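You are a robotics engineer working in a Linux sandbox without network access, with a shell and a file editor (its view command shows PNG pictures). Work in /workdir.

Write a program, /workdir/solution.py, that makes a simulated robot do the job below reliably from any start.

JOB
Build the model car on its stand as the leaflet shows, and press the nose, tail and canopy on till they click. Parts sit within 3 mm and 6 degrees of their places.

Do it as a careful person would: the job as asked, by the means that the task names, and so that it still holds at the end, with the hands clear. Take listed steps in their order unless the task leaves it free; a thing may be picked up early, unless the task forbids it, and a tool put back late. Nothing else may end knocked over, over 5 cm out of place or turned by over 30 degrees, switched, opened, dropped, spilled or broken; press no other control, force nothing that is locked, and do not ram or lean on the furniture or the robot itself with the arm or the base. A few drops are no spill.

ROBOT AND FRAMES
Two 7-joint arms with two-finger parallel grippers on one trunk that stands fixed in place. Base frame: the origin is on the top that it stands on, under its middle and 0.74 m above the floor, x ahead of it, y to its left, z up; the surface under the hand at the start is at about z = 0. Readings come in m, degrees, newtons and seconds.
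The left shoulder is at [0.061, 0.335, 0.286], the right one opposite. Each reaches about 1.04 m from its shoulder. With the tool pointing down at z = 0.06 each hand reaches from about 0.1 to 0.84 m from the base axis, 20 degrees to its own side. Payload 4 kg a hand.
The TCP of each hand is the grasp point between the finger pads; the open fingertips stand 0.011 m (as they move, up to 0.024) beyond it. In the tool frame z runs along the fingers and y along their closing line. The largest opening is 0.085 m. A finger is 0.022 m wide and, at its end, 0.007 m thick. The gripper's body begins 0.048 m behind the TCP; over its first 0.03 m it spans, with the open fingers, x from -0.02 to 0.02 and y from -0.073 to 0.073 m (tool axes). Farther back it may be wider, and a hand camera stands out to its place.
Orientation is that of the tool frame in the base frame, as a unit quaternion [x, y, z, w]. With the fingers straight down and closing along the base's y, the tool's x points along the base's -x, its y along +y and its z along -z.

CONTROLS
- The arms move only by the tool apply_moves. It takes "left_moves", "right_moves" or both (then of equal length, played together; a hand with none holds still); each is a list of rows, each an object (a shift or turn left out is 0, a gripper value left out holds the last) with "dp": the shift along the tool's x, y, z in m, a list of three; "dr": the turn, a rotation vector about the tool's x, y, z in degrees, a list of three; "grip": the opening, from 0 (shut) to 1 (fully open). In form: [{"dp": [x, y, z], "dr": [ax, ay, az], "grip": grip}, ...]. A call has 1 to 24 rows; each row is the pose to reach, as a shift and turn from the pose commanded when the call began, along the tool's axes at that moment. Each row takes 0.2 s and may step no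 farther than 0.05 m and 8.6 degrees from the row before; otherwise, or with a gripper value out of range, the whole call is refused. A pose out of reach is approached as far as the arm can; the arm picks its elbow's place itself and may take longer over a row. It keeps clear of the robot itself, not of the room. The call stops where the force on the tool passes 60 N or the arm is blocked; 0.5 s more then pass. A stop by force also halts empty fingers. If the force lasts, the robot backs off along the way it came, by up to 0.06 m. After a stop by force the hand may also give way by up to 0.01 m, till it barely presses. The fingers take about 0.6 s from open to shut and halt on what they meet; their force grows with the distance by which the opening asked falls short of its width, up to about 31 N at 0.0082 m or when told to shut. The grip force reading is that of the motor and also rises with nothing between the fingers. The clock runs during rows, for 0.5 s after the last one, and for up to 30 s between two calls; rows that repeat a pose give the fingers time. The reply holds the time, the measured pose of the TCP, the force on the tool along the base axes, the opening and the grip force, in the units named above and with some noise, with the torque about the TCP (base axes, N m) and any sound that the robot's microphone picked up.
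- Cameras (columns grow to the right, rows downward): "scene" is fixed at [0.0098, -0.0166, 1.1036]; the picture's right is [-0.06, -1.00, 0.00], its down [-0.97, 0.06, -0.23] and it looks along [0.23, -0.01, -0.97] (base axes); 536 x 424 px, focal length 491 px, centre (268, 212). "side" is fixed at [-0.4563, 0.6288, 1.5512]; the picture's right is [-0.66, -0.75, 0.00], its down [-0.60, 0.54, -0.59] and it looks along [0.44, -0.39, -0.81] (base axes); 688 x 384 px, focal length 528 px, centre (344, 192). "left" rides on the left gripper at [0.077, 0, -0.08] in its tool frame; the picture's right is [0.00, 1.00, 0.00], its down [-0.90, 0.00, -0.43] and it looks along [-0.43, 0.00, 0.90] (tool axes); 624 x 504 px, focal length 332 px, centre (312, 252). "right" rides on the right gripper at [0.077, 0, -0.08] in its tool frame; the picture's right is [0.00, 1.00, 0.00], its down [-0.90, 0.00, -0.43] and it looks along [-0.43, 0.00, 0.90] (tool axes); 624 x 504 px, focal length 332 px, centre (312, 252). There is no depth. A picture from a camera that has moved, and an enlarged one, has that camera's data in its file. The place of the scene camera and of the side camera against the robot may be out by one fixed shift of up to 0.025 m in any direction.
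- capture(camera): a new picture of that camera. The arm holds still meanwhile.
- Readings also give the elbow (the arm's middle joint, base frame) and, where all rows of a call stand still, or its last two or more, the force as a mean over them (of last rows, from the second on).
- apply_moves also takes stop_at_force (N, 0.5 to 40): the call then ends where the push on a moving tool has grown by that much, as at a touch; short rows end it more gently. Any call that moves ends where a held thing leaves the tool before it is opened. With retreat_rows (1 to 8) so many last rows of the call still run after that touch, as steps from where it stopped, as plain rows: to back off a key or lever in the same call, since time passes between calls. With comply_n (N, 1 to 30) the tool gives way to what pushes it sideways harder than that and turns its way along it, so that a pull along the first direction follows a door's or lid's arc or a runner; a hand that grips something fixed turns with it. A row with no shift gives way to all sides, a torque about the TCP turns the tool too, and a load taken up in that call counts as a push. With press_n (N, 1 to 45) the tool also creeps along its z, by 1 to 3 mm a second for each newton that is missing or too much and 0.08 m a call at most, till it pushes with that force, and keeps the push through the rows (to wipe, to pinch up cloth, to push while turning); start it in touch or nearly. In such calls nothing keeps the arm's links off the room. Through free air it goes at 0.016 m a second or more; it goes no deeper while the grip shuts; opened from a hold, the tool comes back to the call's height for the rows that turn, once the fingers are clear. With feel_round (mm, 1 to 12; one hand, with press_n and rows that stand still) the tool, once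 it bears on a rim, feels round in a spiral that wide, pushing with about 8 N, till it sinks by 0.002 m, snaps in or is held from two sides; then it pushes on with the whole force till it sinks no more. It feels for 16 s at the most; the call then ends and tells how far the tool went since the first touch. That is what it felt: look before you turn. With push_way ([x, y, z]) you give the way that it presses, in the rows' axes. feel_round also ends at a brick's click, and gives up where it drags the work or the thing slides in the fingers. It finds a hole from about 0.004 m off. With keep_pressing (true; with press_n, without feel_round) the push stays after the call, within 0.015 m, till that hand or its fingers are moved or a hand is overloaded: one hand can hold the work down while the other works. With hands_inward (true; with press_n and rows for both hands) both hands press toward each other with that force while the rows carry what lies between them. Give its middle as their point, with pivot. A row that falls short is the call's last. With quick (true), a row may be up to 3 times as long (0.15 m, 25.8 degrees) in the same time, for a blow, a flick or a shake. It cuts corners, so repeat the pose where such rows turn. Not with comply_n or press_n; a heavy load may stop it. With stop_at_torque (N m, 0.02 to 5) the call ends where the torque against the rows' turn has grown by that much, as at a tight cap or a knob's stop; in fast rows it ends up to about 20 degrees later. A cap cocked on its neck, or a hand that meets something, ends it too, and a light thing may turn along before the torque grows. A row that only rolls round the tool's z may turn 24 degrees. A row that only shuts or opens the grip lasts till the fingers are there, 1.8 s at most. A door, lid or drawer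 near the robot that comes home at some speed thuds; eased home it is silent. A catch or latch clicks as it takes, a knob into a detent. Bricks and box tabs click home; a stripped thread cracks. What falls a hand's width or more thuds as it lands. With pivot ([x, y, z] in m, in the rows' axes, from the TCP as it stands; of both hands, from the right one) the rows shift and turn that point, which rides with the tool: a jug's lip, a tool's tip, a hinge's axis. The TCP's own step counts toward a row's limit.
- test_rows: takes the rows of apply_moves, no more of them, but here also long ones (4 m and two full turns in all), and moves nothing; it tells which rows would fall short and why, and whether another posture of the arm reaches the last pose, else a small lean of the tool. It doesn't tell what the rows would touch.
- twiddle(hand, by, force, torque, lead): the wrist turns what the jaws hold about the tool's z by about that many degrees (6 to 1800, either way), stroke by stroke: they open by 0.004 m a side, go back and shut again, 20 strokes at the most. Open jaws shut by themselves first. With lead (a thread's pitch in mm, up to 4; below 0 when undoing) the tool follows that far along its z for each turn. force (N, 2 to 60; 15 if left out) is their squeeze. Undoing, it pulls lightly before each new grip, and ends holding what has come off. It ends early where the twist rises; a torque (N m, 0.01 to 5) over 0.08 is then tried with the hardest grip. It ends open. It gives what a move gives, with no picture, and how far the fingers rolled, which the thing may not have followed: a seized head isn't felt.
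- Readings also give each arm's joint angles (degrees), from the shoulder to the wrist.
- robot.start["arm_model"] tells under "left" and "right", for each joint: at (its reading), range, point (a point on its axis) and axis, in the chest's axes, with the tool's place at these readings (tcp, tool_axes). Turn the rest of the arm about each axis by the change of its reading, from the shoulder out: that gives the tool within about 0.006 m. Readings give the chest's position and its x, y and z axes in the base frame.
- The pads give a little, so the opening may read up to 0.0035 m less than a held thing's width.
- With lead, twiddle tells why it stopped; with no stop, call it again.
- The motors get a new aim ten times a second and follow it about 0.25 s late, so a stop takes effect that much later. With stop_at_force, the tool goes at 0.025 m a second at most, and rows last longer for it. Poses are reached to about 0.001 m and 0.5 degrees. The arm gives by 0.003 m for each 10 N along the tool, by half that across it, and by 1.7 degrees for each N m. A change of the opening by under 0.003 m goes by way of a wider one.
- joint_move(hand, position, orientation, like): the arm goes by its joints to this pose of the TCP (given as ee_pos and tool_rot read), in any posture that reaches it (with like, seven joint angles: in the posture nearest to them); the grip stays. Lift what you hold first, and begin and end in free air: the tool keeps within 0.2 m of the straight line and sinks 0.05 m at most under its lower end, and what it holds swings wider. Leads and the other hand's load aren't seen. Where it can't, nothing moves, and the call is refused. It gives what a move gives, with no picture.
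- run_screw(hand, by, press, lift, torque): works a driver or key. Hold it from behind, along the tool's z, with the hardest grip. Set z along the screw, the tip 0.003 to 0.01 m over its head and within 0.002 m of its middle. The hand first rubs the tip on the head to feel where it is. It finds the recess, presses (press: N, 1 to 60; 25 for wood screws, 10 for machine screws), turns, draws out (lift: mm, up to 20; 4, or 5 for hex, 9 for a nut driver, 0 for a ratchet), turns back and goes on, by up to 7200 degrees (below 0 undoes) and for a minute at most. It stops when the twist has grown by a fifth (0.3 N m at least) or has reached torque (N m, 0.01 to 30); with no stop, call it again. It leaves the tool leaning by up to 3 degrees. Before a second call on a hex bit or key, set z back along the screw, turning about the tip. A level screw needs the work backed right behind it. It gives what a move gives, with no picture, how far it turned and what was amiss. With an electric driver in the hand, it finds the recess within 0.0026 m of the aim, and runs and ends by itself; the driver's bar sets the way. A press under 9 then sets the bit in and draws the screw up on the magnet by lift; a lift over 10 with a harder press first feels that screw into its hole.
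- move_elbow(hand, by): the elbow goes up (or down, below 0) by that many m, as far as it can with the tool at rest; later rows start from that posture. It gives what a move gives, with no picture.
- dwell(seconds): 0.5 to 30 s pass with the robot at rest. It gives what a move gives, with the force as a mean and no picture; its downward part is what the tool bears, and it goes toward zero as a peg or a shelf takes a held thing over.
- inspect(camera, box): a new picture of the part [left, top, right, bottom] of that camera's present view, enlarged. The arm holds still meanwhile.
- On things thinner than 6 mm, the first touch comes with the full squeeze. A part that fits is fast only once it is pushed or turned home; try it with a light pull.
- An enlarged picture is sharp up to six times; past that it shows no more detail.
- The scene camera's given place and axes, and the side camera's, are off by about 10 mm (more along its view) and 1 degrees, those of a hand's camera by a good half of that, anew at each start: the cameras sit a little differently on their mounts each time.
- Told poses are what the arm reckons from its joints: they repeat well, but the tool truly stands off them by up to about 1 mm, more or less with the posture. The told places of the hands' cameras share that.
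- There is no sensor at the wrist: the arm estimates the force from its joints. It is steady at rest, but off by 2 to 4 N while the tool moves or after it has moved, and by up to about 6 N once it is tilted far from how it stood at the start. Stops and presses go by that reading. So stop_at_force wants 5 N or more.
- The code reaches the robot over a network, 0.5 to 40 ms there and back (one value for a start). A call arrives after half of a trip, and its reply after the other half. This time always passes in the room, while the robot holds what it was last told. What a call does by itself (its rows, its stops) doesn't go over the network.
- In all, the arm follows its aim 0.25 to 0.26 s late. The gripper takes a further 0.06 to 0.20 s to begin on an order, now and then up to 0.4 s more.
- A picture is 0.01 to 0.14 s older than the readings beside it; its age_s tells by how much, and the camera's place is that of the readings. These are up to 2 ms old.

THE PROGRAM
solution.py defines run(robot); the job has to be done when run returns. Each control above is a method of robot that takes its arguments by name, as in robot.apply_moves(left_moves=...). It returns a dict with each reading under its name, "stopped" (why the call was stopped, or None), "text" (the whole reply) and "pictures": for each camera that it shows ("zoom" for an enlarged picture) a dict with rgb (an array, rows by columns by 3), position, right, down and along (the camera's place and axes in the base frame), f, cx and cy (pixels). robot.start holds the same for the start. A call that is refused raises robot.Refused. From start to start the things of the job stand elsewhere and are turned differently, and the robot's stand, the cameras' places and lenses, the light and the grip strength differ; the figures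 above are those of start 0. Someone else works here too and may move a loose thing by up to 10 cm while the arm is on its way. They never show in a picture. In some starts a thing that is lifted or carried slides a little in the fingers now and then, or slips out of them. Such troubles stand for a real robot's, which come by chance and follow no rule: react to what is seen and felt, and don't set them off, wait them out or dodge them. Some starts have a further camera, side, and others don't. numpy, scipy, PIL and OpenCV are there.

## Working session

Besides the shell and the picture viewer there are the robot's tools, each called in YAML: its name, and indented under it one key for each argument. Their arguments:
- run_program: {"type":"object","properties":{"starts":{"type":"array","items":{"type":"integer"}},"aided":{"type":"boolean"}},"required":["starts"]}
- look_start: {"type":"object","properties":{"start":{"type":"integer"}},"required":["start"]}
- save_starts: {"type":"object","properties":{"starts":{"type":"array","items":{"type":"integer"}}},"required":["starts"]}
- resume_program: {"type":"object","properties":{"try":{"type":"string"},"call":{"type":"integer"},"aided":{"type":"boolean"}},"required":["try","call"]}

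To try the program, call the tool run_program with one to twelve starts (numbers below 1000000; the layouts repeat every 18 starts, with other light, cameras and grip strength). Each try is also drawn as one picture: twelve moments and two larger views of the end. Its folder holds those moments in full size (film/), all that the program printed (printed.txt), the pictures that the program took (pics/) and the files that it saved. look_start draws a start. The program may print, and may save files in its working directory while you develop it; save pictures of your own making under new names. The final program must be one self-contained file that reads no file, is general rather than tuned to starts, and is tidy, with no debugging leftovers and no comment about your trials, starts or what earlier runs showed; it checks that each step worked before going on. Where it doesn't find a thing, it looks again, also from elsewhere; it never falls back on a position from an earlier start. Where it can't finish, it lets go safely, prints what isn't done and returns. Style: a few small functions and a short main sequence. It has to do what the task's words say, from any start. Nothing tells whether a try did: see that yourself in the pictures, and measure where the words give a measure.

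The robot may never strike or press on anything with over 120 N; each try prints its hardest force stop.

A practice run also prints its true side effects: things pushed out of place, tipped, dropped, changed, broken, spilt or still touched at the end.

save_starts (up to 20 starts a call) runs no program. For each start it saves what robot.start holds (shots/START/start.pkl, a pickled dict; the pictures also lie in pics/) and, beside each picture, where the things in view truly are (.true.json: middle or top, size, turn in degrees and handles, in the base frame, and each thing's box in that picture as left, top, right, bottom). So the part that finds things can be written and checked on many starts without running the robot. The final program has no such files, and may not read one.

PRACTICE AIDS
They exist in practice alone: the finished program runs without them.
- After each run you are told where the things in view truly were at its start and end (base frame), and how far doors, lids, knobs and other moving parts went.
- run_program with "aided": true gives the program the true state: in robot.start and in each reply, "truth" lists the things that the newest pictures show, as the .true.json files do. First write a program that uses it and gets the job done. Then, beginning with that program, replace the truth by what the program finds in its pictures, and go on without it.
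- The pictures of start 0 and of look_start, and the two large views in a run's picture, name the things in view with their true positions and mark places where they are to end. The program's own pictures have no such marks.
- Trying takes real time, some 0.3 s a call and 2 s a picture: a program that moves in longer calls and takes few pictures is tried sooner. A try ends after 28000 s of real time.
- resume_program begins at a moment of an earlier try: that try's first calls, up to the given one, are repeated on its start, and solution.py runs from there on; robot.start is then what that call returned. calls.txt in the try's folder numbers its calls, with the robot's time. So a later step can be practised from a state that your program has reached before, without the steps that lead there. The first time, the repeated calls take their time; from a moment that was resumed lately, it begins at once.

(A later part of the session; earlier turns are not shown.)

View /workdir/v/scenes0.png

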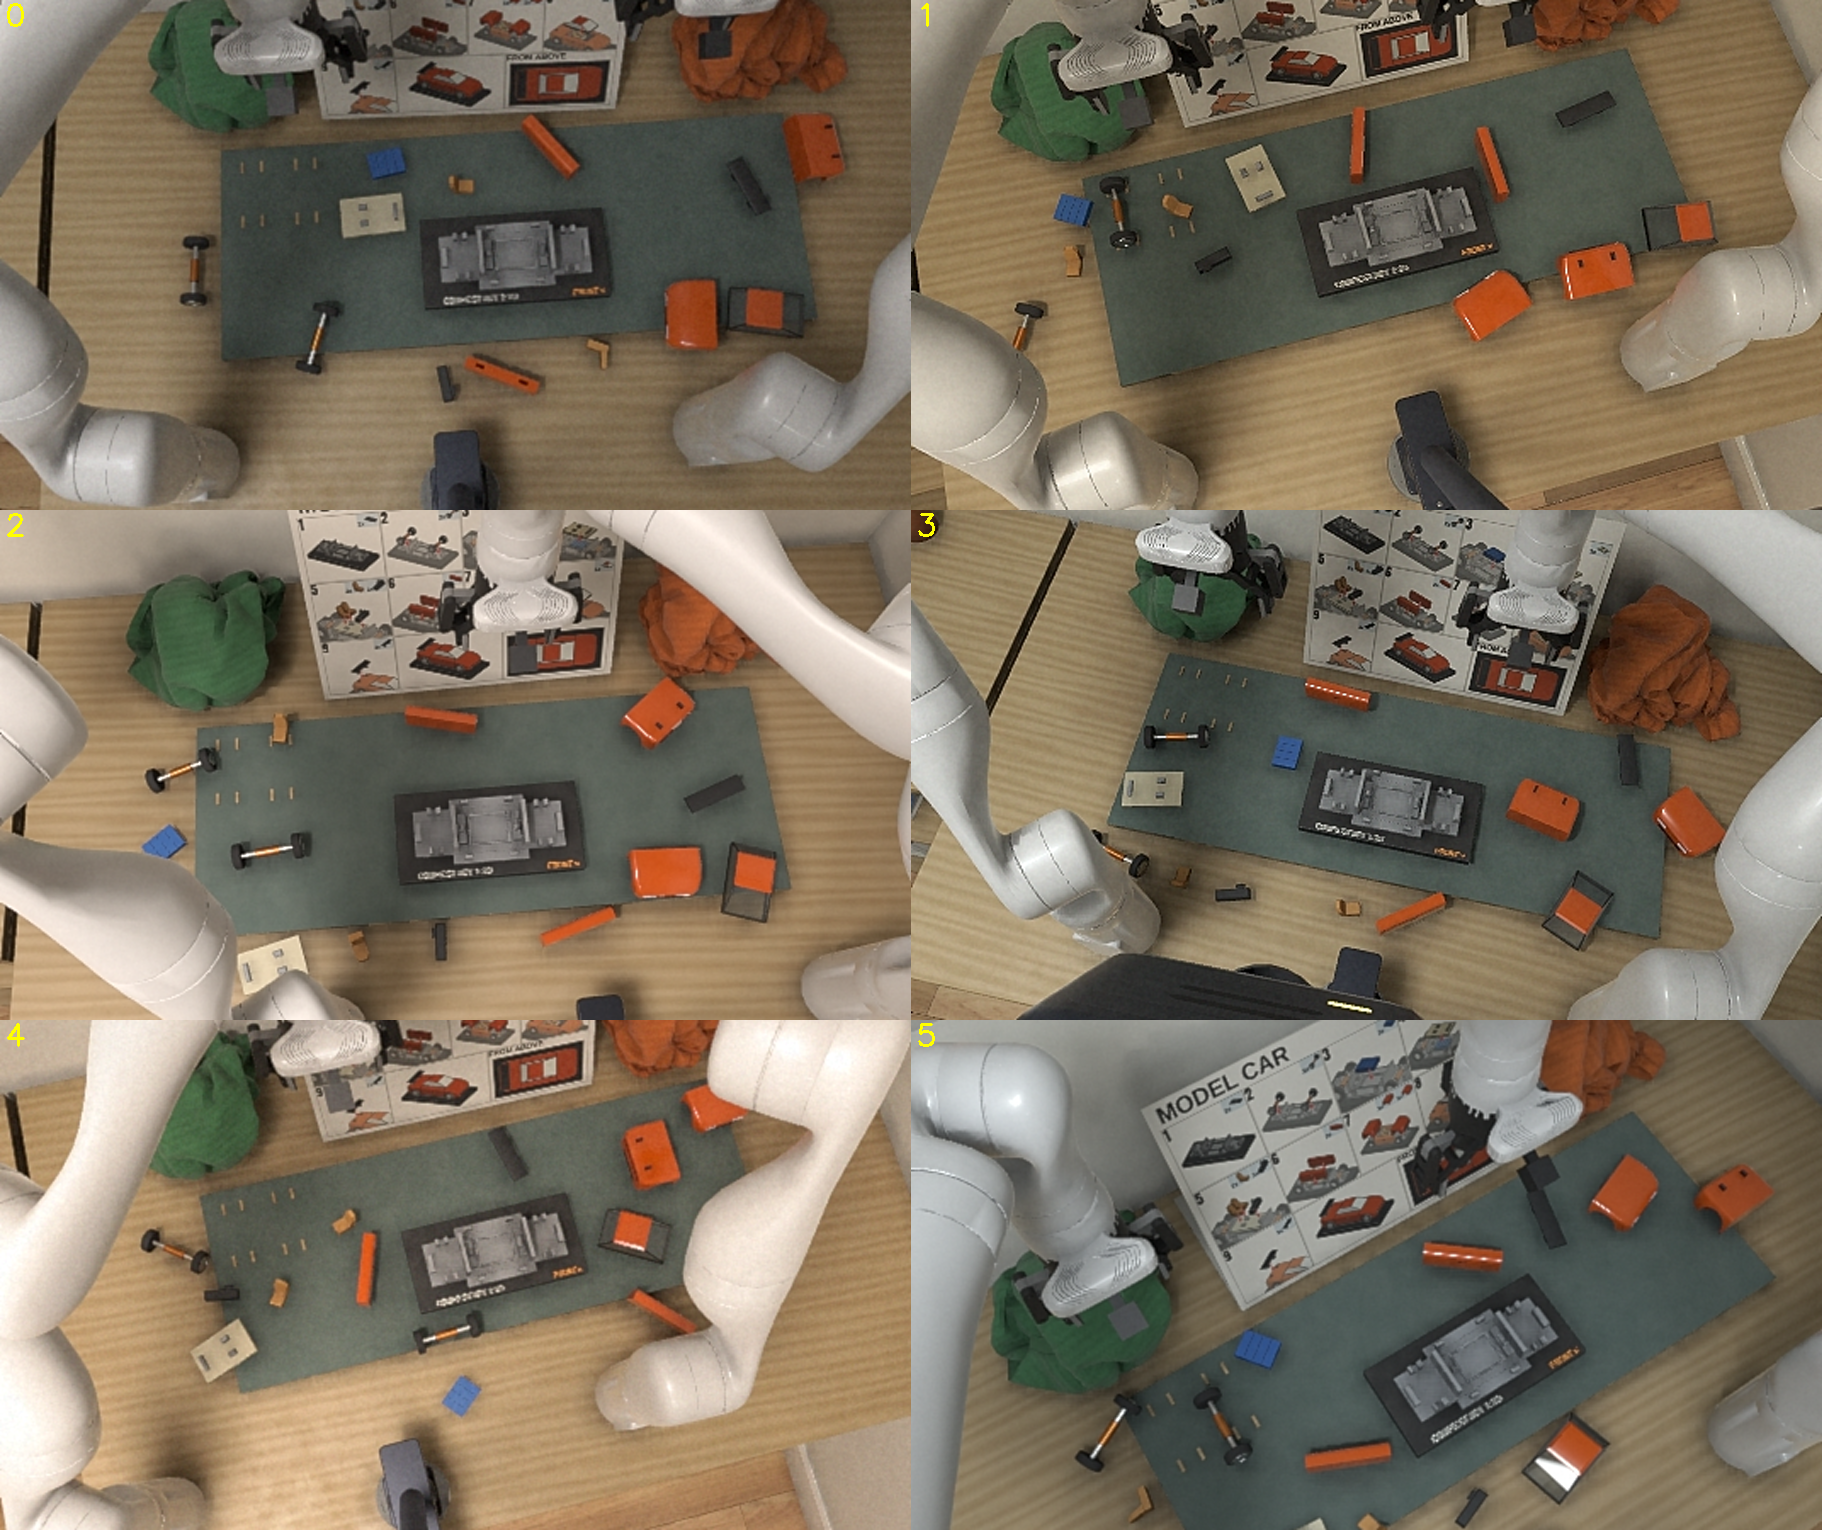

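View /workdir/v/scenes1.png

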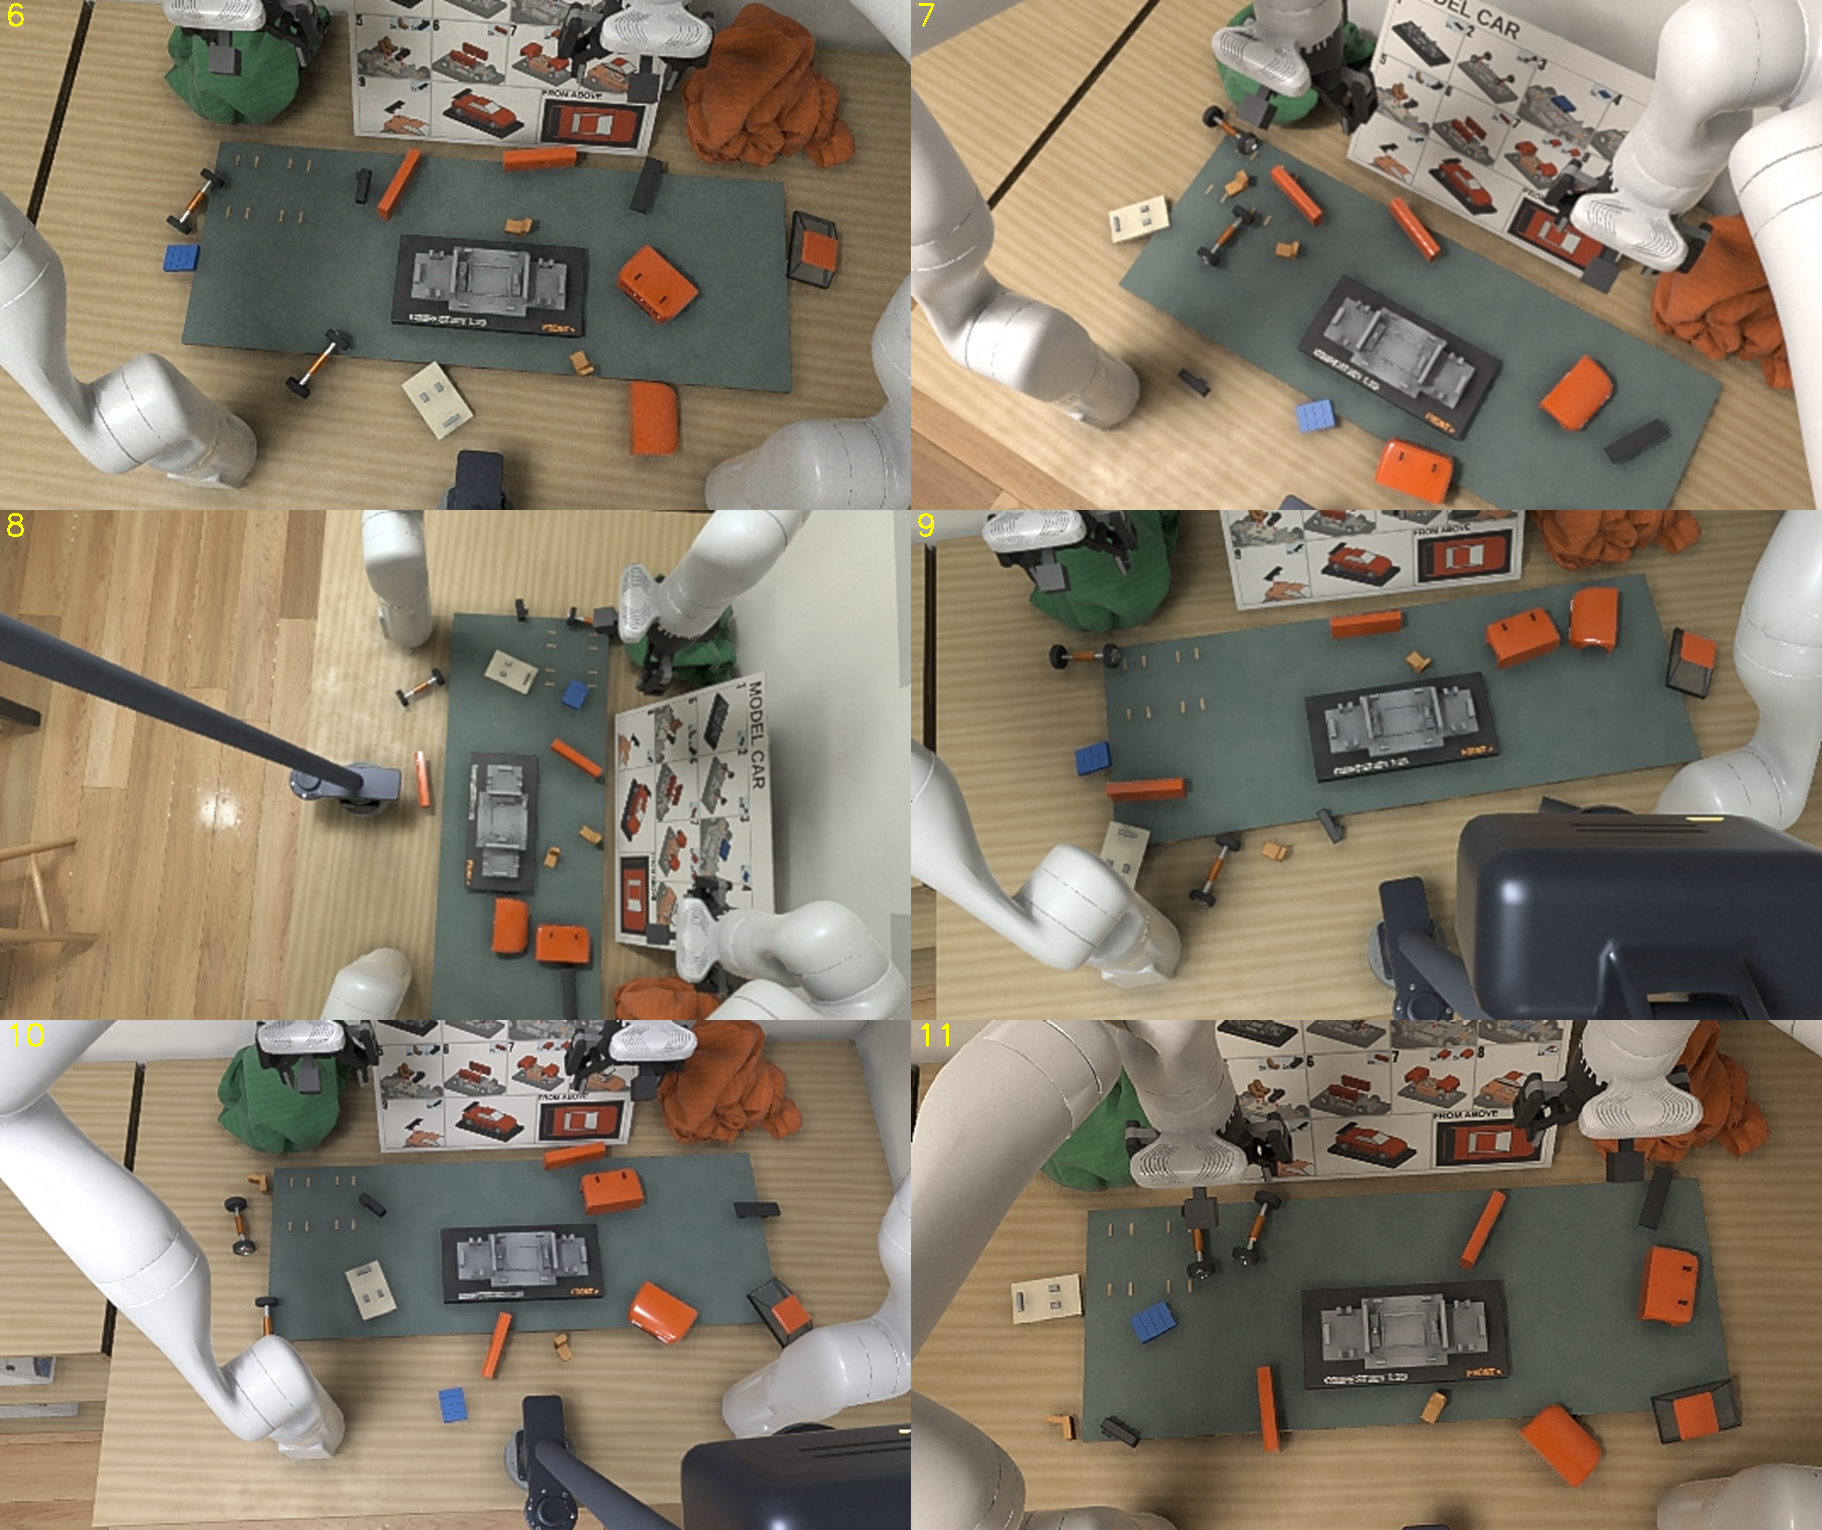

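View /workdir/v/scenes2.png

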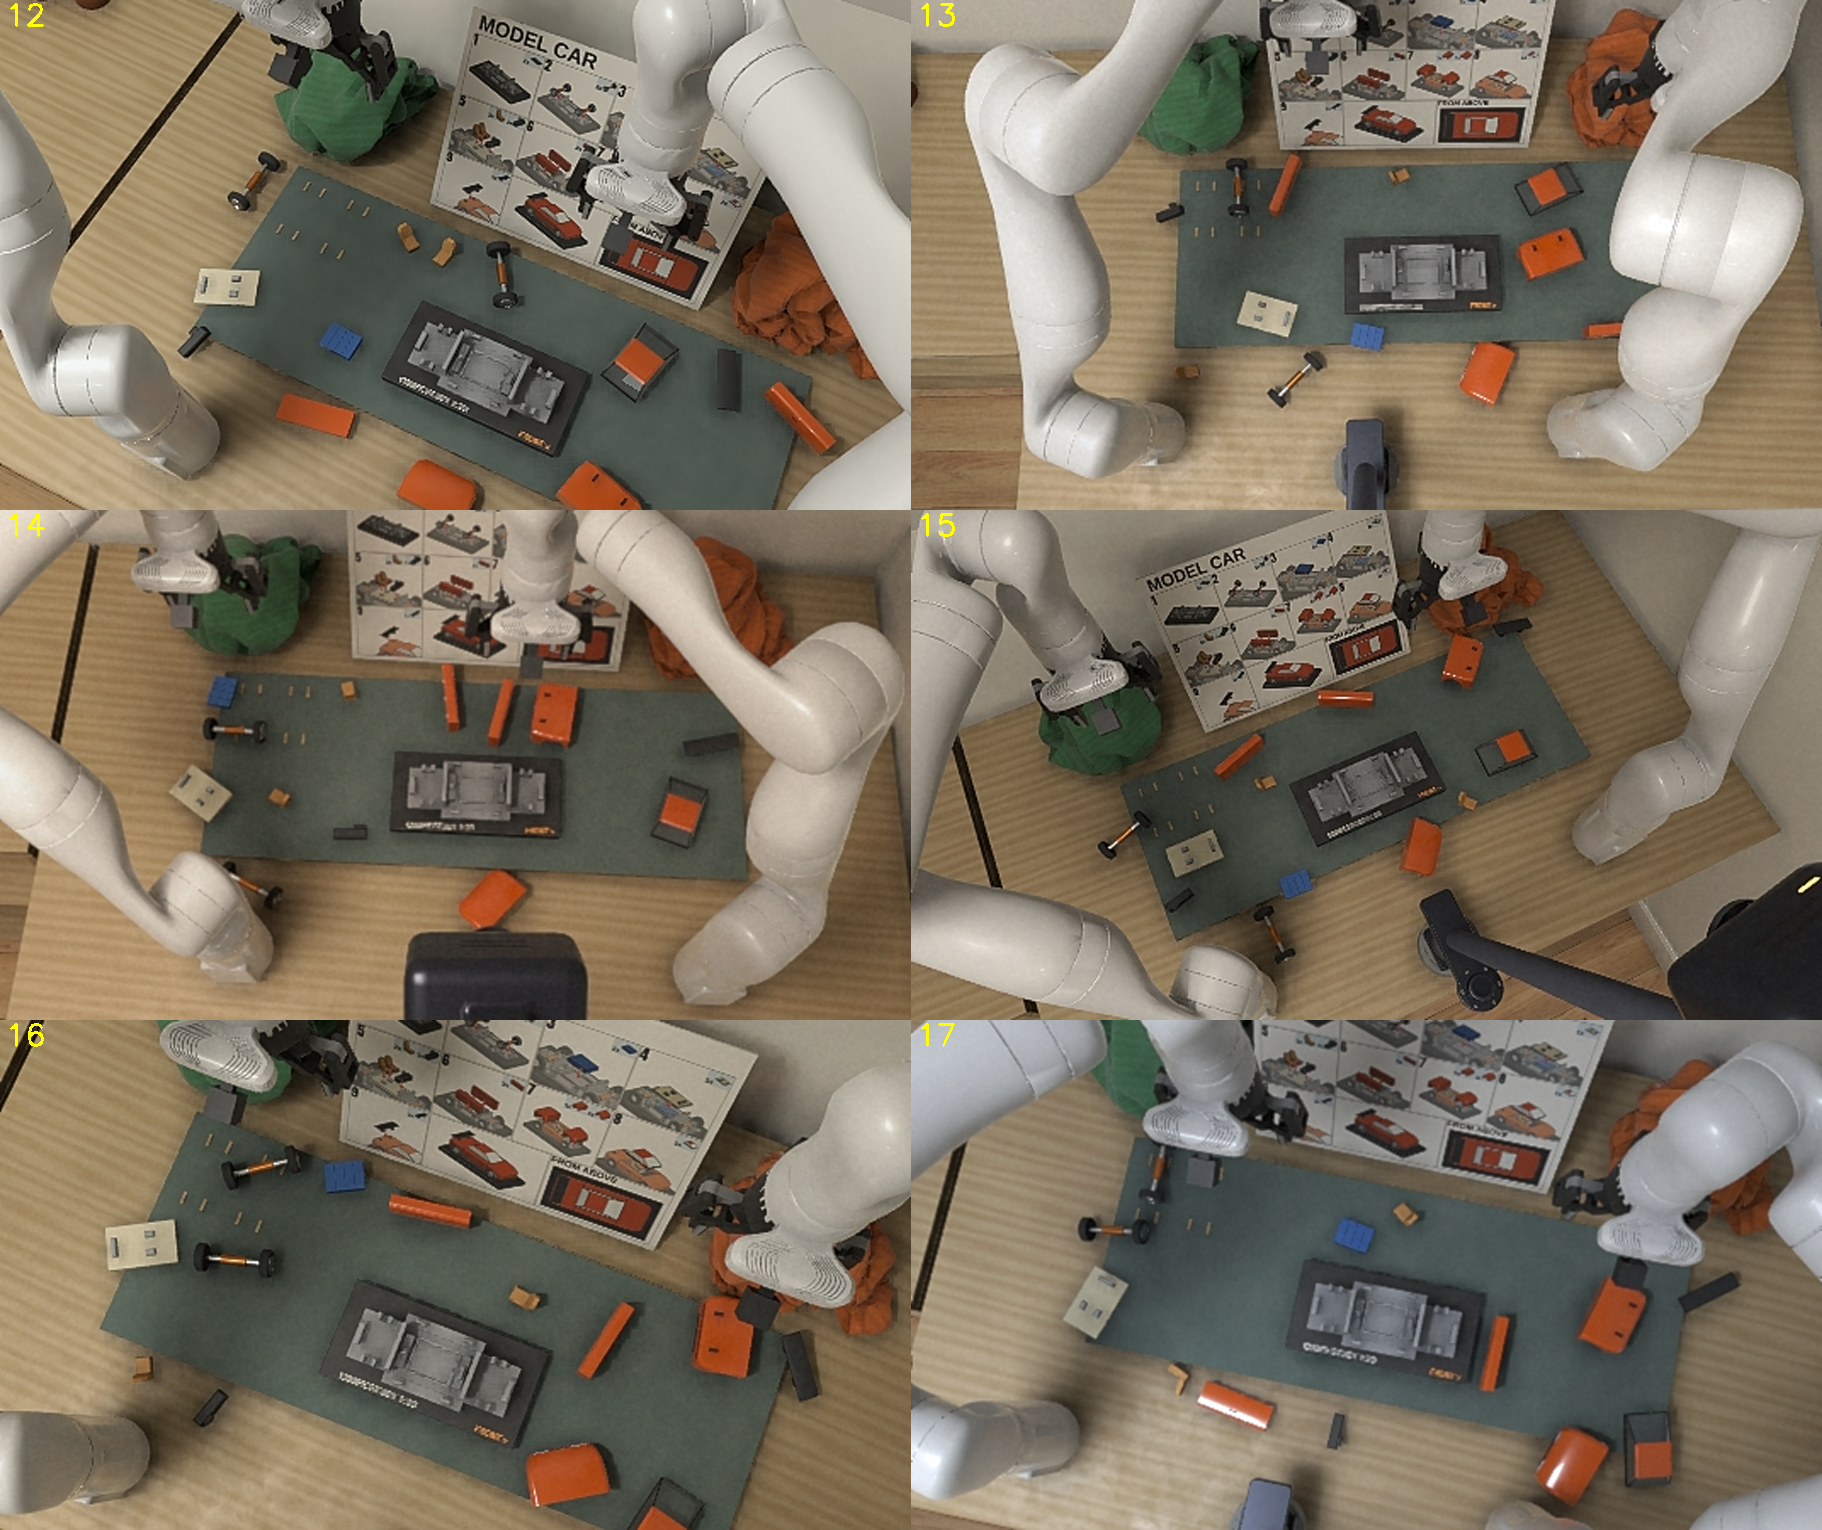

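```bash
cd /workdir; mkdir -p dev; cat > dev/base.py <<'EOF'
import numpy as np, cv2, pickle, os, time
from scipy.spatial.transform import Rotation as Rot

def pose(R=None, p=(0,0,0)):
    T=np.eye(4)
    if R is not None: T[:3,:3]=R
    T[:3,3]=p
    return T
def rot(axis,deg): return Rot.from_euler(axis,deg,degrees=True).as_matrix()
inv=np.linalg.inv
DOWN=np.diag([-1.,1,-1])
CAM=pose(np.array([[0,1,0],[-0.903,0,-0.4296],[-0.4296,0,0.903]]).T,(0.077,0,-0.08))
class Bot:
    def __init__(s,robot):
        s.r=robot; s.last=robot.start
        s.cmd={h:s.meas(h) for h in('left','right')}
        s.log=[]
    def meas(s,h): return pose(Rot.from_quat(s.last[h+'_tool_rot']).as_matrix(),s.last[h+'_ee_pos'])
    def move(s,h,T,grip=None,step=0.045,ang=8,**kw):
        while True:
            D=inv(s.cmd[h])@T
            rv=Rot.from_matrix(D[:3,:3]).as_rotvec(degrees=True)
            n=max(1,int(np.ceil(max(np.linalg.norm(D[:3,3])/step,np.linalg.norm(rv)/ang))))
            m=min(n,24)
            rows=[{'dp':(D[:3,3]*i/n).tolist(),'dr':(rv*i/n).tolist()} for i in range(1,m+1)]
            if grip is not None:
                for r in rows: r['grip']=grip
            s.last=s.r.apply_moves(**{h+'_moves':rows},**kw)
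            s.cmd[h]=s.cmd[h]@pose(Rot.from_rotvec(rv*m/n,degrees=True).as_matrix(),D[:3,3]*m/n)
            if s.last['stopped']:
                print('STOP',s.last['stopped']); s.cmd[h]=s.meas(h); return s.last
            if m==n: return s.last
    def jmove(s,h,T,**kw):
        s.last=s.r.joint_move(hand=h,position=T[:3,3].tolist(),orientation=Rot.from_matrix(T[:3,:3]).as_quat().tolist(),**kw)
        s.cmd[h]=T.copy()
        if s.last['stopped']: print('JSTOP',s.last['stopped']); s.cmd[h]=s.meas(h)
        return s.last
    def keep(s,tag,rep,cam):
        pic=rep['pictures'].get('zoom') or rep['pictures'][cam]
        d=dict(pic); d['tag']=tag; d['cam']=cam; d['truth']=rep.get('truth')
        for h in('left','right'): d[h]=s.meas(h)
        d['right']=pic['right']; d['tool']=s.meas(cam) if cam in('left','right') else None
        s.log.append(d); return d
    def cap(s,tag,cam): return s.keep(tag,s.r.capture(camera=cam),cam)
    def zoom(s,tag,cam,box): return s.keep(tag,s.r.inspect(camera=cam,box=[int(b) for b in box]),cam)
    def save(s): pickle.dump(s.log,open('log.pkl','wb'))
def look_pose(target,dist,az,el):
    """Tool pose whose camera looks at target; az: heading of view, el: degrees from straight down."""
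    Rc=rot('z',az)@rot('y',-el)@np.array([[0,1,0],[1,0,0],[0,0,-1.]]).T
    return pose(Rc,np.array(target)-Rc[:,2]*dist)@inv(CAM)
def project(pic,P):
    d=np.atleast_2d(P)-pic['position']; z=d@pic['along']
    return np.stack([d@pic['right']/z*pic['f']+pic['cx'],d@pic['down']/z*pic['f']+pic['cy']],-1)
EOF
cat > dev/e1.py <<'EOF'
def run(robot):
    b=Bot(robot)
    print(os.getcwd(), os.cpu_count())
    print(robot.start.get('truth'))
    r=b.move('left',pose(DOWN,(0.35,0.4,0.35)))
    print(r['text']); print({k:v for k,v in r.items() if k not in('text','pictures','truth')}, list(r['pictures']))
    T=look_pose((0.62,-0.053,0.15),0.42,0,50)
    r=b.move('right',T); print(r['text'])
    r=robot.capture(camera='right'); print(r['text'], list(r))
    p=b.cap('leaf','right')
    r=robot.inspect(camera='right',box=[120,100,500,400]); print(r['text'], {k:(v.shape if k=='rgb' else v) for k,v in r['pictures']['zoom'].items()})
    for i in range(3):
        for j in range(2):
            b.zoom('leaf','right',(130+i*120,140+j*110,260+i*120,270+j*110))
    C=np.array([0.305,-0.095,0.04])
    for az,el in((0,0),(0,35),(60,35),(120,35)):
        T=look_pose(C,0.25,az,el)
        r=b.move('right',T); print(az,el,r['text'])
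        b.cap('ch','right')
        b.zoom('ch','right',(140,100,484,404))
    b.save()
EOF
cat dev/base.py dev/e1.py > solution.py
```

```text
(no output)
```

run_program:
  starts: [0]
  aided: true

```text
start 0: the program ran to its end; ended at 14 s after 23 calls; force stops 0; side effects: none; picture: runs/002_start0/film.png
truly, at the start (base frame, m): wheel set middle [0.213, 0.174, 0.024], turned 70.0 degrees; model seat middle [0.414, -0.031, 0.027], turned -96.0 degrees; side panel middle [0.457, -0.156, 0.03], turned -144.0 degrees; wheel set middle [0.319, 0.339, 0.018], turned 87.0 degrees; model seat middle [0.167, -0.194, 0.009], turned 66.0 degrees; side panel middle [0.148, -0.065, 0.018], turned -115.0 degrees; battery block middle [0.456, 0.071, 0.017], turned 100.0 degrees; cabin floor middle [0.381, 0.094, 0.02], turned -87.0 degrees; dashboard middle [0.143, 0.008, 0.01], turned 99.0 degrees; rear wing middle [0.383, -0.425, 0.021], turned 111.0 degrees; car nose middle [0.208, -0.319, 0.03], turned 84.0 degrees; car tail middle [0.434, -0.526, 0.027], turned 94.0 degrees; canopy middle [0.207, -0.424, 0.027], turned -101.0 degrees; car leaflet middle [0.624, -0.053, 0.133], turned -92.0 degrees; orange t-shirt middle [0.615, -0.452, 0.044], its own corners (two of the hem, then the upper outer ends) [[0.521, -0.46, 0.003], [0.626, -0.433, 0.002], [0.534, -0.581, 0.012], [0.546, -0.392, 0.001]], the middle of its top edge [0.725, -0.484, 0.004], 12% lying open; green t-shirt middle [0.626, 0.279, 0.046], its own corners (two of the hem, then the upper outer ends) [[0.725, 0.237, 0.002], [0.693, 0.255, 0.002], [0.723, 0.319, 0.031], [0.722, 0.305, 0.004]], the middle of its top edge [0.568, 0.301, 0.079], 13% lying open
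truly, at the end (base frame, m): wheel set middle [0.213, 0.174, 0.024], turned 70.0 degrees; model seat middle [0.414, -0.031, 0.027], turned -96.0 degrees; side panel middle [0.457, -0.156, 0.03], turned -144.0 degrees; wheel set middle [0.319, 0.339, 0.018], turned 87.0 degrees; model seat middle [0.167, -0.194, 0.009], turned 66.0 degrees; side panel middle [0.148, -0.065, 0.018], turned -115.0 degrees; battery block middle [0.456, 0.071, 0.017], turned 100.0 degrees; cabin floor middle [0.381, 0.094, 0.02], turned -87.0 degrees; dashboard middle [0.143, 0.008, 0.01], turned 99.0 degrees; rear wing middle [0.383, -0.425, 0.021], turned 111.0 degrees; car nose middle [0.208, -0.319, 0.03], turned 84.0 degrees; car tail middle [0.434, -0.526, 0.027], turned 94.0 degrees; canopy middle [0.207, -0.424, 0.027], turned -101.0 degrees; chassis stand middle [0.305, -0.095, 0.04], turned -90.0 degrees; coupe board middle [0.345, -0.095, 0.008], turned -90.0 degrees; car leaflet middle [0.624, -0.053, 0.133], turned -92.0 degrees
0.0, 0.0, 1.0]]
0 35 time_s: 9.7
left_ee_pos: [0.3498, 0.3993, 0.3503]
left_tool_rot: [-0.001, 1.0, 0.0, 0.0]
left_force: [-0.6, -0.5, -0.8]
left_ft_torque: [0.04, -0.21, -0.06]
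left_width: 0.0851
left_finger_force: 0.1
left_joint angles: [-93.3, 17.2, -98.8, 98.7, 17.1, 84.3, 172.2]
left_elbow: [0.0411, 0.448, 0.6901]
right_ee_pos: [0.2514, -0.0953, 0.1785]
right_tool_rot: [0.001, 0.996, 0.001, 0.085]
right_force: [1.6, 0.7, -0.9]
right_ft_torque: [-0.11, 0.26, -0.05]
right_width: 0.0851
right_finger_force: 0.0
right_joint angles: [2.7, 17.7, -68.0, 126.4, 35.0, 48.7, 86.7]
right_elbow: [0.1832, -0.3341, 0.688]
right joints allow a turn about the tool's z of: [280.0, -140.0]
chest position: [-0.0003, 0.0001, 0.2859]
chest axes: [[1.0, 0.0, 0.0], [0.0, 1.0, 0.0], [0.0, 0.0, 1.0]]
60 35 time_s: 11.8
left_ee_pos: [0.3499, 0.3993, 0.3503]
left_tool_rot: [-0.001, 1.0, 0.0, 0.0]
left_force: [-0.4, -0.8, 0.2]
left_ft_torque: [0.11, -0.13, -0.07]
left_width: 0.0851
left_finger_force: 0.0
left_joint angles: [-93.3, 17.3, -98.8, 98.7, 17.1, 84.3, 172.2]
left_elbow: [0.0411, 0.448, 0.6901]
right_ee_pos: [0.2785, -0.1426, 0.1782]
right_tool_rot: [-0.501, 0.862, 0.042, 0.072]
right_force: [0.8, 0.6, -1.5]
right_ft_torque: [-0.06, 0.24, 0.01]
right_width: 0.0851
right_finger_force: 0.0
right_joint angles: [-30.8, 36.3, -97.2, 131.0, 47.8, 53.7, 146.0]
right_elbow: [0.263, -0.4661, 0.6289]
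right joints allow a turn about the tool's z of: [360.0, -70.0]
chest position: [-0.0003, 0.0001, 0.2859]
chest axes: [[1.0, 0.0, 0.0], [0.0, 1.0, 0.0], [0.0, 0.0, 1.0]]
120 35 time_s: 14.2
left_ee_pos: [0.3499, 0.3993, 0.3503]
left_tool_rot: [-0.001, 1.0, 0.0, 0.0]
left_force: [-0.6, -0.5, -0.3]
left_ft_torque: [0.1, -0.15, -0.04]
left_width: 0.0851
left_finger_force: 0.0
left_joint angles: [-93.3, 17.2, -98.8, 98.7, 17.1, 84.3, 172.2]
left_elbow: [0.0411, 0.448, 0.6901]
right_ee_pos: [0.3274, -0.142, 0.1786]
right_tool_rot: [0.84, -0.537, -0.071, -0.046]
right_force: [0.9, -0.4, -1.7]
right_ft_torque: [0.04, 0.32, 0.12]
right_width: 0.0851
right_finger_force: 0.0
right_joint angles: [-7.7, 90.1, -133.6, 119.2, 66.2, 117.4, 175.5]
right_elbow: [0.4748, -0.403, 0.2899]
right hand out of reach, approached as far as the arm can: row 8 (row 8: joint 6, 7 at its end (1 is at the shoulder); short by 0.005 m and 5.0 degrees)
right joints allow a turn about the tool's z of: [360.0, 0.0]
chest position: [-0.0003, 0.0001, 0.2859]
chest axes: [[1.0, 0.0, 0.0], [0.0, 1.0, 0.0], [0.0, 0.0, 1.0]]
```

```bash
cd /workdir; ls -R runs | head -90; head -c 9000 runs/002_start0/printed.txt | cut -c1-900 | grep -v '^left_\|^chest'; head -30 runs/002_start0/calls.txt | cut -c1-200
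```

```text
runs:
002_start0

runs/002_start0:
calls.txt
film
film.png
log.pkl
pics
printed.txt
solution.py

runs/002_start0/film:
00_0s.png
01_0s.png
02_6s.png
03_6s.png
04_6s.png
05_6s.png
06_12s.png
07_12s.png
08_12s.png
09_12s.png
10_14s.png
11_14s.png

runs/002_start0/pics:
000_left.json
000_left.png
000_right.json
000_right.png
000_scene.json
000_scene.png
000_side.json
000_side.png
004_right.json
004_right.png
005_right.json
005_right.png
006_zoom.json
006_zoom.png
007_zoom.json
007_zoom.png
008_zoom.json
008_zoom.png
009_zoom.json
009_zoom.png
010_zoom.json
010_zoom.png
011_zoom.json
011_zoom.png
012_zoom.json
012_zoom.png
014_right.json
014_right.png
015_zoom.json
015_zoom.png
017_right.json
017_right.png
018_zoom.json
018_zoom.png
021_right.json
021_right.png
022_zoom.json
022_zoom.png
024_right.json
024_right.png
025_zoom.json
025_zoom.png
/workdir/runs/002_start0 2
[{'name': 'wheel set', 'centre': [0.213, 0.174, 0.024], 'size': [0.035, 0.091, 0.035], 'yaw': 70.0, 'tilt': 9, 'foot_top_z': [0.0, 0.048]}, {'name': 'model seat', 'centre': [0.414, -0.031, 0.027], 'size': [0.033, 0.018, 0.03], 'yaw': -96.0, 'tilt': 0, 'foot_top_z': [0.012, 0.042]}, {'name': 'side panel', 'centre': [0.457, -0.156, 0.03], 'size': [0.099, 0.016, 0.035], 'yaw': -144.0, 'tilt': 0, 'foot_top_z': [0.012, 0.047]}, {'name': 'wheel set', 'centre': [0.319, 0.339, 0.018], 'size': [0.035, 0.091, 0.035], 'yaw': 87.0, 'tilt': 0, 'foot_top_z': [0.0, 0.035]}, {'name': 'model seat', 'centre': [0.167, -0.194, 0.009], 'size': [0.033, 0.018, 0.03], 'yaw': 66.0, 'tilt': 90, 'foot_top_z': [0.0, 0.018]}, {'name': 'side panel', 'centre': [0.148, -0.065, 0.018], 'size': [0.099, 0.016, 0.035], 'yaw': -115.0, 'tilt': 180, 'foot_top_z': [0.0, 0.035]}, {'name': 'battery block', 'centre': [0.456, 0.07
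time_s: 3.8
right_ee_pos: [0.4734, -0.2674, 0.3043]
right_tool_rot: [0.0, 1.0, 0.0, 0.0]
right_force: [1.2, -0.1, -1.5]
right_ft_torque: [-0.02, 0.17, -0.02]
right_width: 0.0851
right_finger_force: 0.1
right_joint angles: [-36.1, 32.7, -74.2, 87.1, 31.5, 84.0, 141.0]
right_elbow: [0.2342, -0.4692, 0.6431]
left joints allow a turn about the tool's z of: [50.0, -360.0]
{'stopped': None, 'time_s': 3.8, 'left_ee_pos': [0.3497, 0.4001, 0.3509], 'left_tool_rot': [-0.001, 1.0, -0.002, 0.001], 'left_force': [0.4, -2.2, -0.1], 'left_ft_torque': [0.24, -0.09, -0.11], 'left_width': 0.0851, 'left_finger_force': 0.0, 'left_joint angles': [-93.7, 17.5, -99.2, 98.8, 17.1, 84.2, 172.3], 'left_elbow': [0.0388, 0.4489, 0.689], 'right_ee_pos': [0.4734, -0.2674, 0.3043], 'right_tool_rot': [0.0, 1.0, 0.0, 0.0], 'right_force': [1.2, -0.1, -1.5], 'right_ft_torque': [-0.02, 0.17, -0.02], 'right_width': 0.0851, 'right_finger_force': 0.1, 'right_joint angles': [-36.1, 32.7, -74.2, 87.1, 31.5, 84.0, 141.0], 'right_elbow': [0.2342, -0.4692, 0.6431], "left joints allow a turn about the tool's z of": [50.0, -360.0], 'chest position': [-0.0003, 0.0001, 0.2859], 'chest axes': [[1.0, 0.0, 0.0], [0.0, 1.0, 0.0], [0.0, 0.0, 1.0]]} []
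time_s: 5.5
right_ee_pos: [0.4016, -0.0531, 0.3791]
right_tool_rot: [0.002, 0.977, -0.002, 0.212]
right_force: [1.4, 0.5, -2.3]
right_ft_torque: [0.02, 0.05, -0.15]
right_width: 0.0851
right_finger_force: 0.1
right_joint angles: [-3.1, 15.5, -70.9, 91.2, 38.3, 76.0, 106.8]
right_elbow: [0.1659, -0.3449, 0.6929]
right joints allow a turn about the tool's z of: [290.0, -90.0]
taken ['stopped', 'text', 'taken', 'truth', 'pictures']
1.64 times; it has an f, cx and cy of its own {'position': array([ 0.2972, -0.0522,  0.4199]), 'right': array([ 0.0016,  1.    , -0.0023]), 'down': array([6.444e-01, 6.000e-04, 7.647e-01]), 'along': array([ 0.7647, -0.0027, -0.6444]), 'f': 546.0, 'cx': 315.3, 'cy': 255.3, 'age_s': 0.023, 'rgb': (504, 624, 3)}
0 0 time_s: 7.9
right_ee_pos: [0.3398, -0.0956, 0.1843]
right_tool_rot: [0.0, 0.976, -0.001, -0.22]
right_force: [0.8, 0.6, -1.5]
right_ft_torque: [-0.14, 0.4, 0.18]
right_width: 0.0851
right_finger_force: 0.2
right_joint angles: [-6.6, 49.3, -66.3, 92.6, 23.5, 80.9, 116.6]
right_elbow: [0.3721, -0.3751, 0.5649]
right joints allow a turn about the tool's z of: [360.0, -100.0]
0 35 time_s: 9.7
right_ee_pos: [0.2514, -0.0953, 0.1785]
right_tool_rot: [0.001, 0.996, 0.001, 0.085]
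right_force: [1.6, 0.7, -0.9]
right_ft_torque: [-0.11, 0.26, -0.05]
right_width: 0.0851
right_finger_force: 0.0
right_joint angles: [2.7, 17.7, -68.0, 126.4, 35.0, 48.7, 86.7]
right_elbow: [0.1832, -0.3341, 0.688]
right joints allow a turn about the tool's z of: [280.0, -140.0]
60 35 time_s: 11.8
right_ee_pos: [0.2785, -0.1426, 0.1782]
right_tool_rot: [-0.501, 0.862, 0.042, 0.072]
right_force: [0.8, 0.6, -1.5]
right_ft_torque: [-0.06, 0.24, 0.01]
right_width: 0.0851
right_finger_force: 0.0
right_joint angles: [-30.8, 36.3, -97.2, 131.0, 47.8, 53.7, 146.0]
right_elbow: [0.263, -0.4661, 0.6289]
right joints allow a turn about the tool's z of: [360.0, -70.0]
120 35 time_s: 14.2
right_ee_pos: [0.3274, -0.142, 0.1786]
right_tool_rot: [0.84, -0.537, -0.071, -0.046]
right_force: [0.9, -0.4, -1.7]
right_ft_torque: [0.04, 0.32, 0.12]
right_width: 0.0851
right_finger_force: 0.0
right_joint angles: [-7.7, 90.1, -133.6, 119.2, 66.2, 117.4, 175.5]
right_elbow: [0.4748, -0.403, 0.2899]
right hand out of reach, approached as far as the arm can: row 8 (row 8: joint 6, 7 at its end (1 is at the shoulder); short by 0.005 m and 5.0 degrees)
right joints allow a turn about the tool's z of: [360.0, 0.0]
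1 3.8 s apply_moves
2 5.5 s apply_moves
3 5.5 s capture
4 5.6 s capture
5 5.6 s inspect
6 5.6 s inspect
7 5.7 s inspect
8 5.7 s inspect
9 5.7 s inspect
10 5.8 s inspect
11 5.8 s inspect
12 7.9 s apply_moves
13 7.9 s capture
14 7.9 s inspect
15 9.7 s apply_moves
16 9.7 s capture
17 9.7 s inspect
18 11.8 s apply_moves
19 11.9 s capture
20 11.9 s inspect
21 14.2 s apply_moves
22 14.3 s capture
23 14.3 s inspect
```

View /workdir/runs/002_start0/film.png

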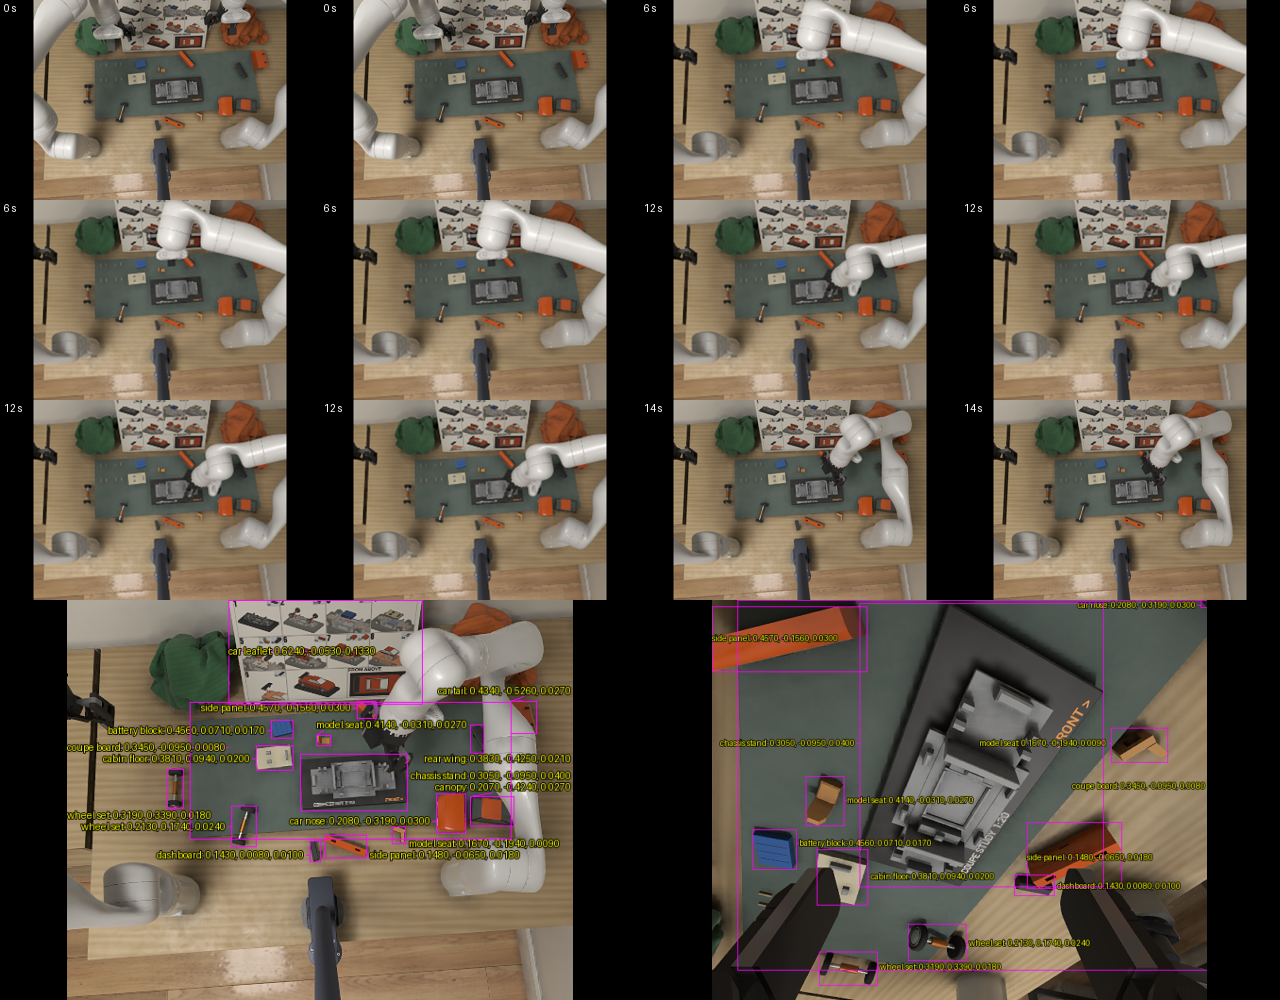

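```bash
cd /workdir; cat > dev/mont.py <<'EOF'
import sys, cv2, numpy as np
def mont(ims, cols, out, scale=1.0, labels=None):
    ims=[cv2.imread(i) if isinstance(i,str) else i for i in ims]
    ims=[cv2.resize(i,None,fx=scale,fy=scale,interpolation=cv2.INTER_AREA if scale<1 else cv2.INTER_CUBIC) for i in ims]
    h=max(i.shape[0] for i in ims); w=max(i.shape[1] for i in ims)
    rows=-(-len(ims)//cols)
    M=np.zeros((rows*h,cols*w,3),np.uint8)
    for k,i in enumerate(ims):
        i=i.copy()
        if labels: cv2.putText(i,str(labels[k]),(3,14),0,0.5,(0,255,255),1,cv2.LINE_AA)
        M[k//cols*h:k//cols*h+i.shape[0],k%cols*w:k%cols*w+i.shape[1]]=i
    cv2.imwrite(out,M)
if __name__=='__main__':
    mont(sys.argv[4:],int(sys.argv[2]),sys.argv[1],float(sys.argv[3]),[a.split('/')[-1] for a in sys.argv[4:]])
EOF
python3 -c "
import sys; sys.path.insert(0,'dev')
from mont import *
d='runs/002_start0/pics/'
ims=[cv2.imread(d+f'{i:03d}_zoom.png')[::-1,::-1] for i in (12,10,8,11,9,7)]
mont(ims,3,'v/a.png')
mont([d+f'{i:03d}_zoom.png' for i in (15,18,22,25)],2,'v/b.png',1.3)
"
```

```text
(no output)
```

View /workdir/v/a.png

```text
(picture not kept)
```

View /workdir/v/b.png

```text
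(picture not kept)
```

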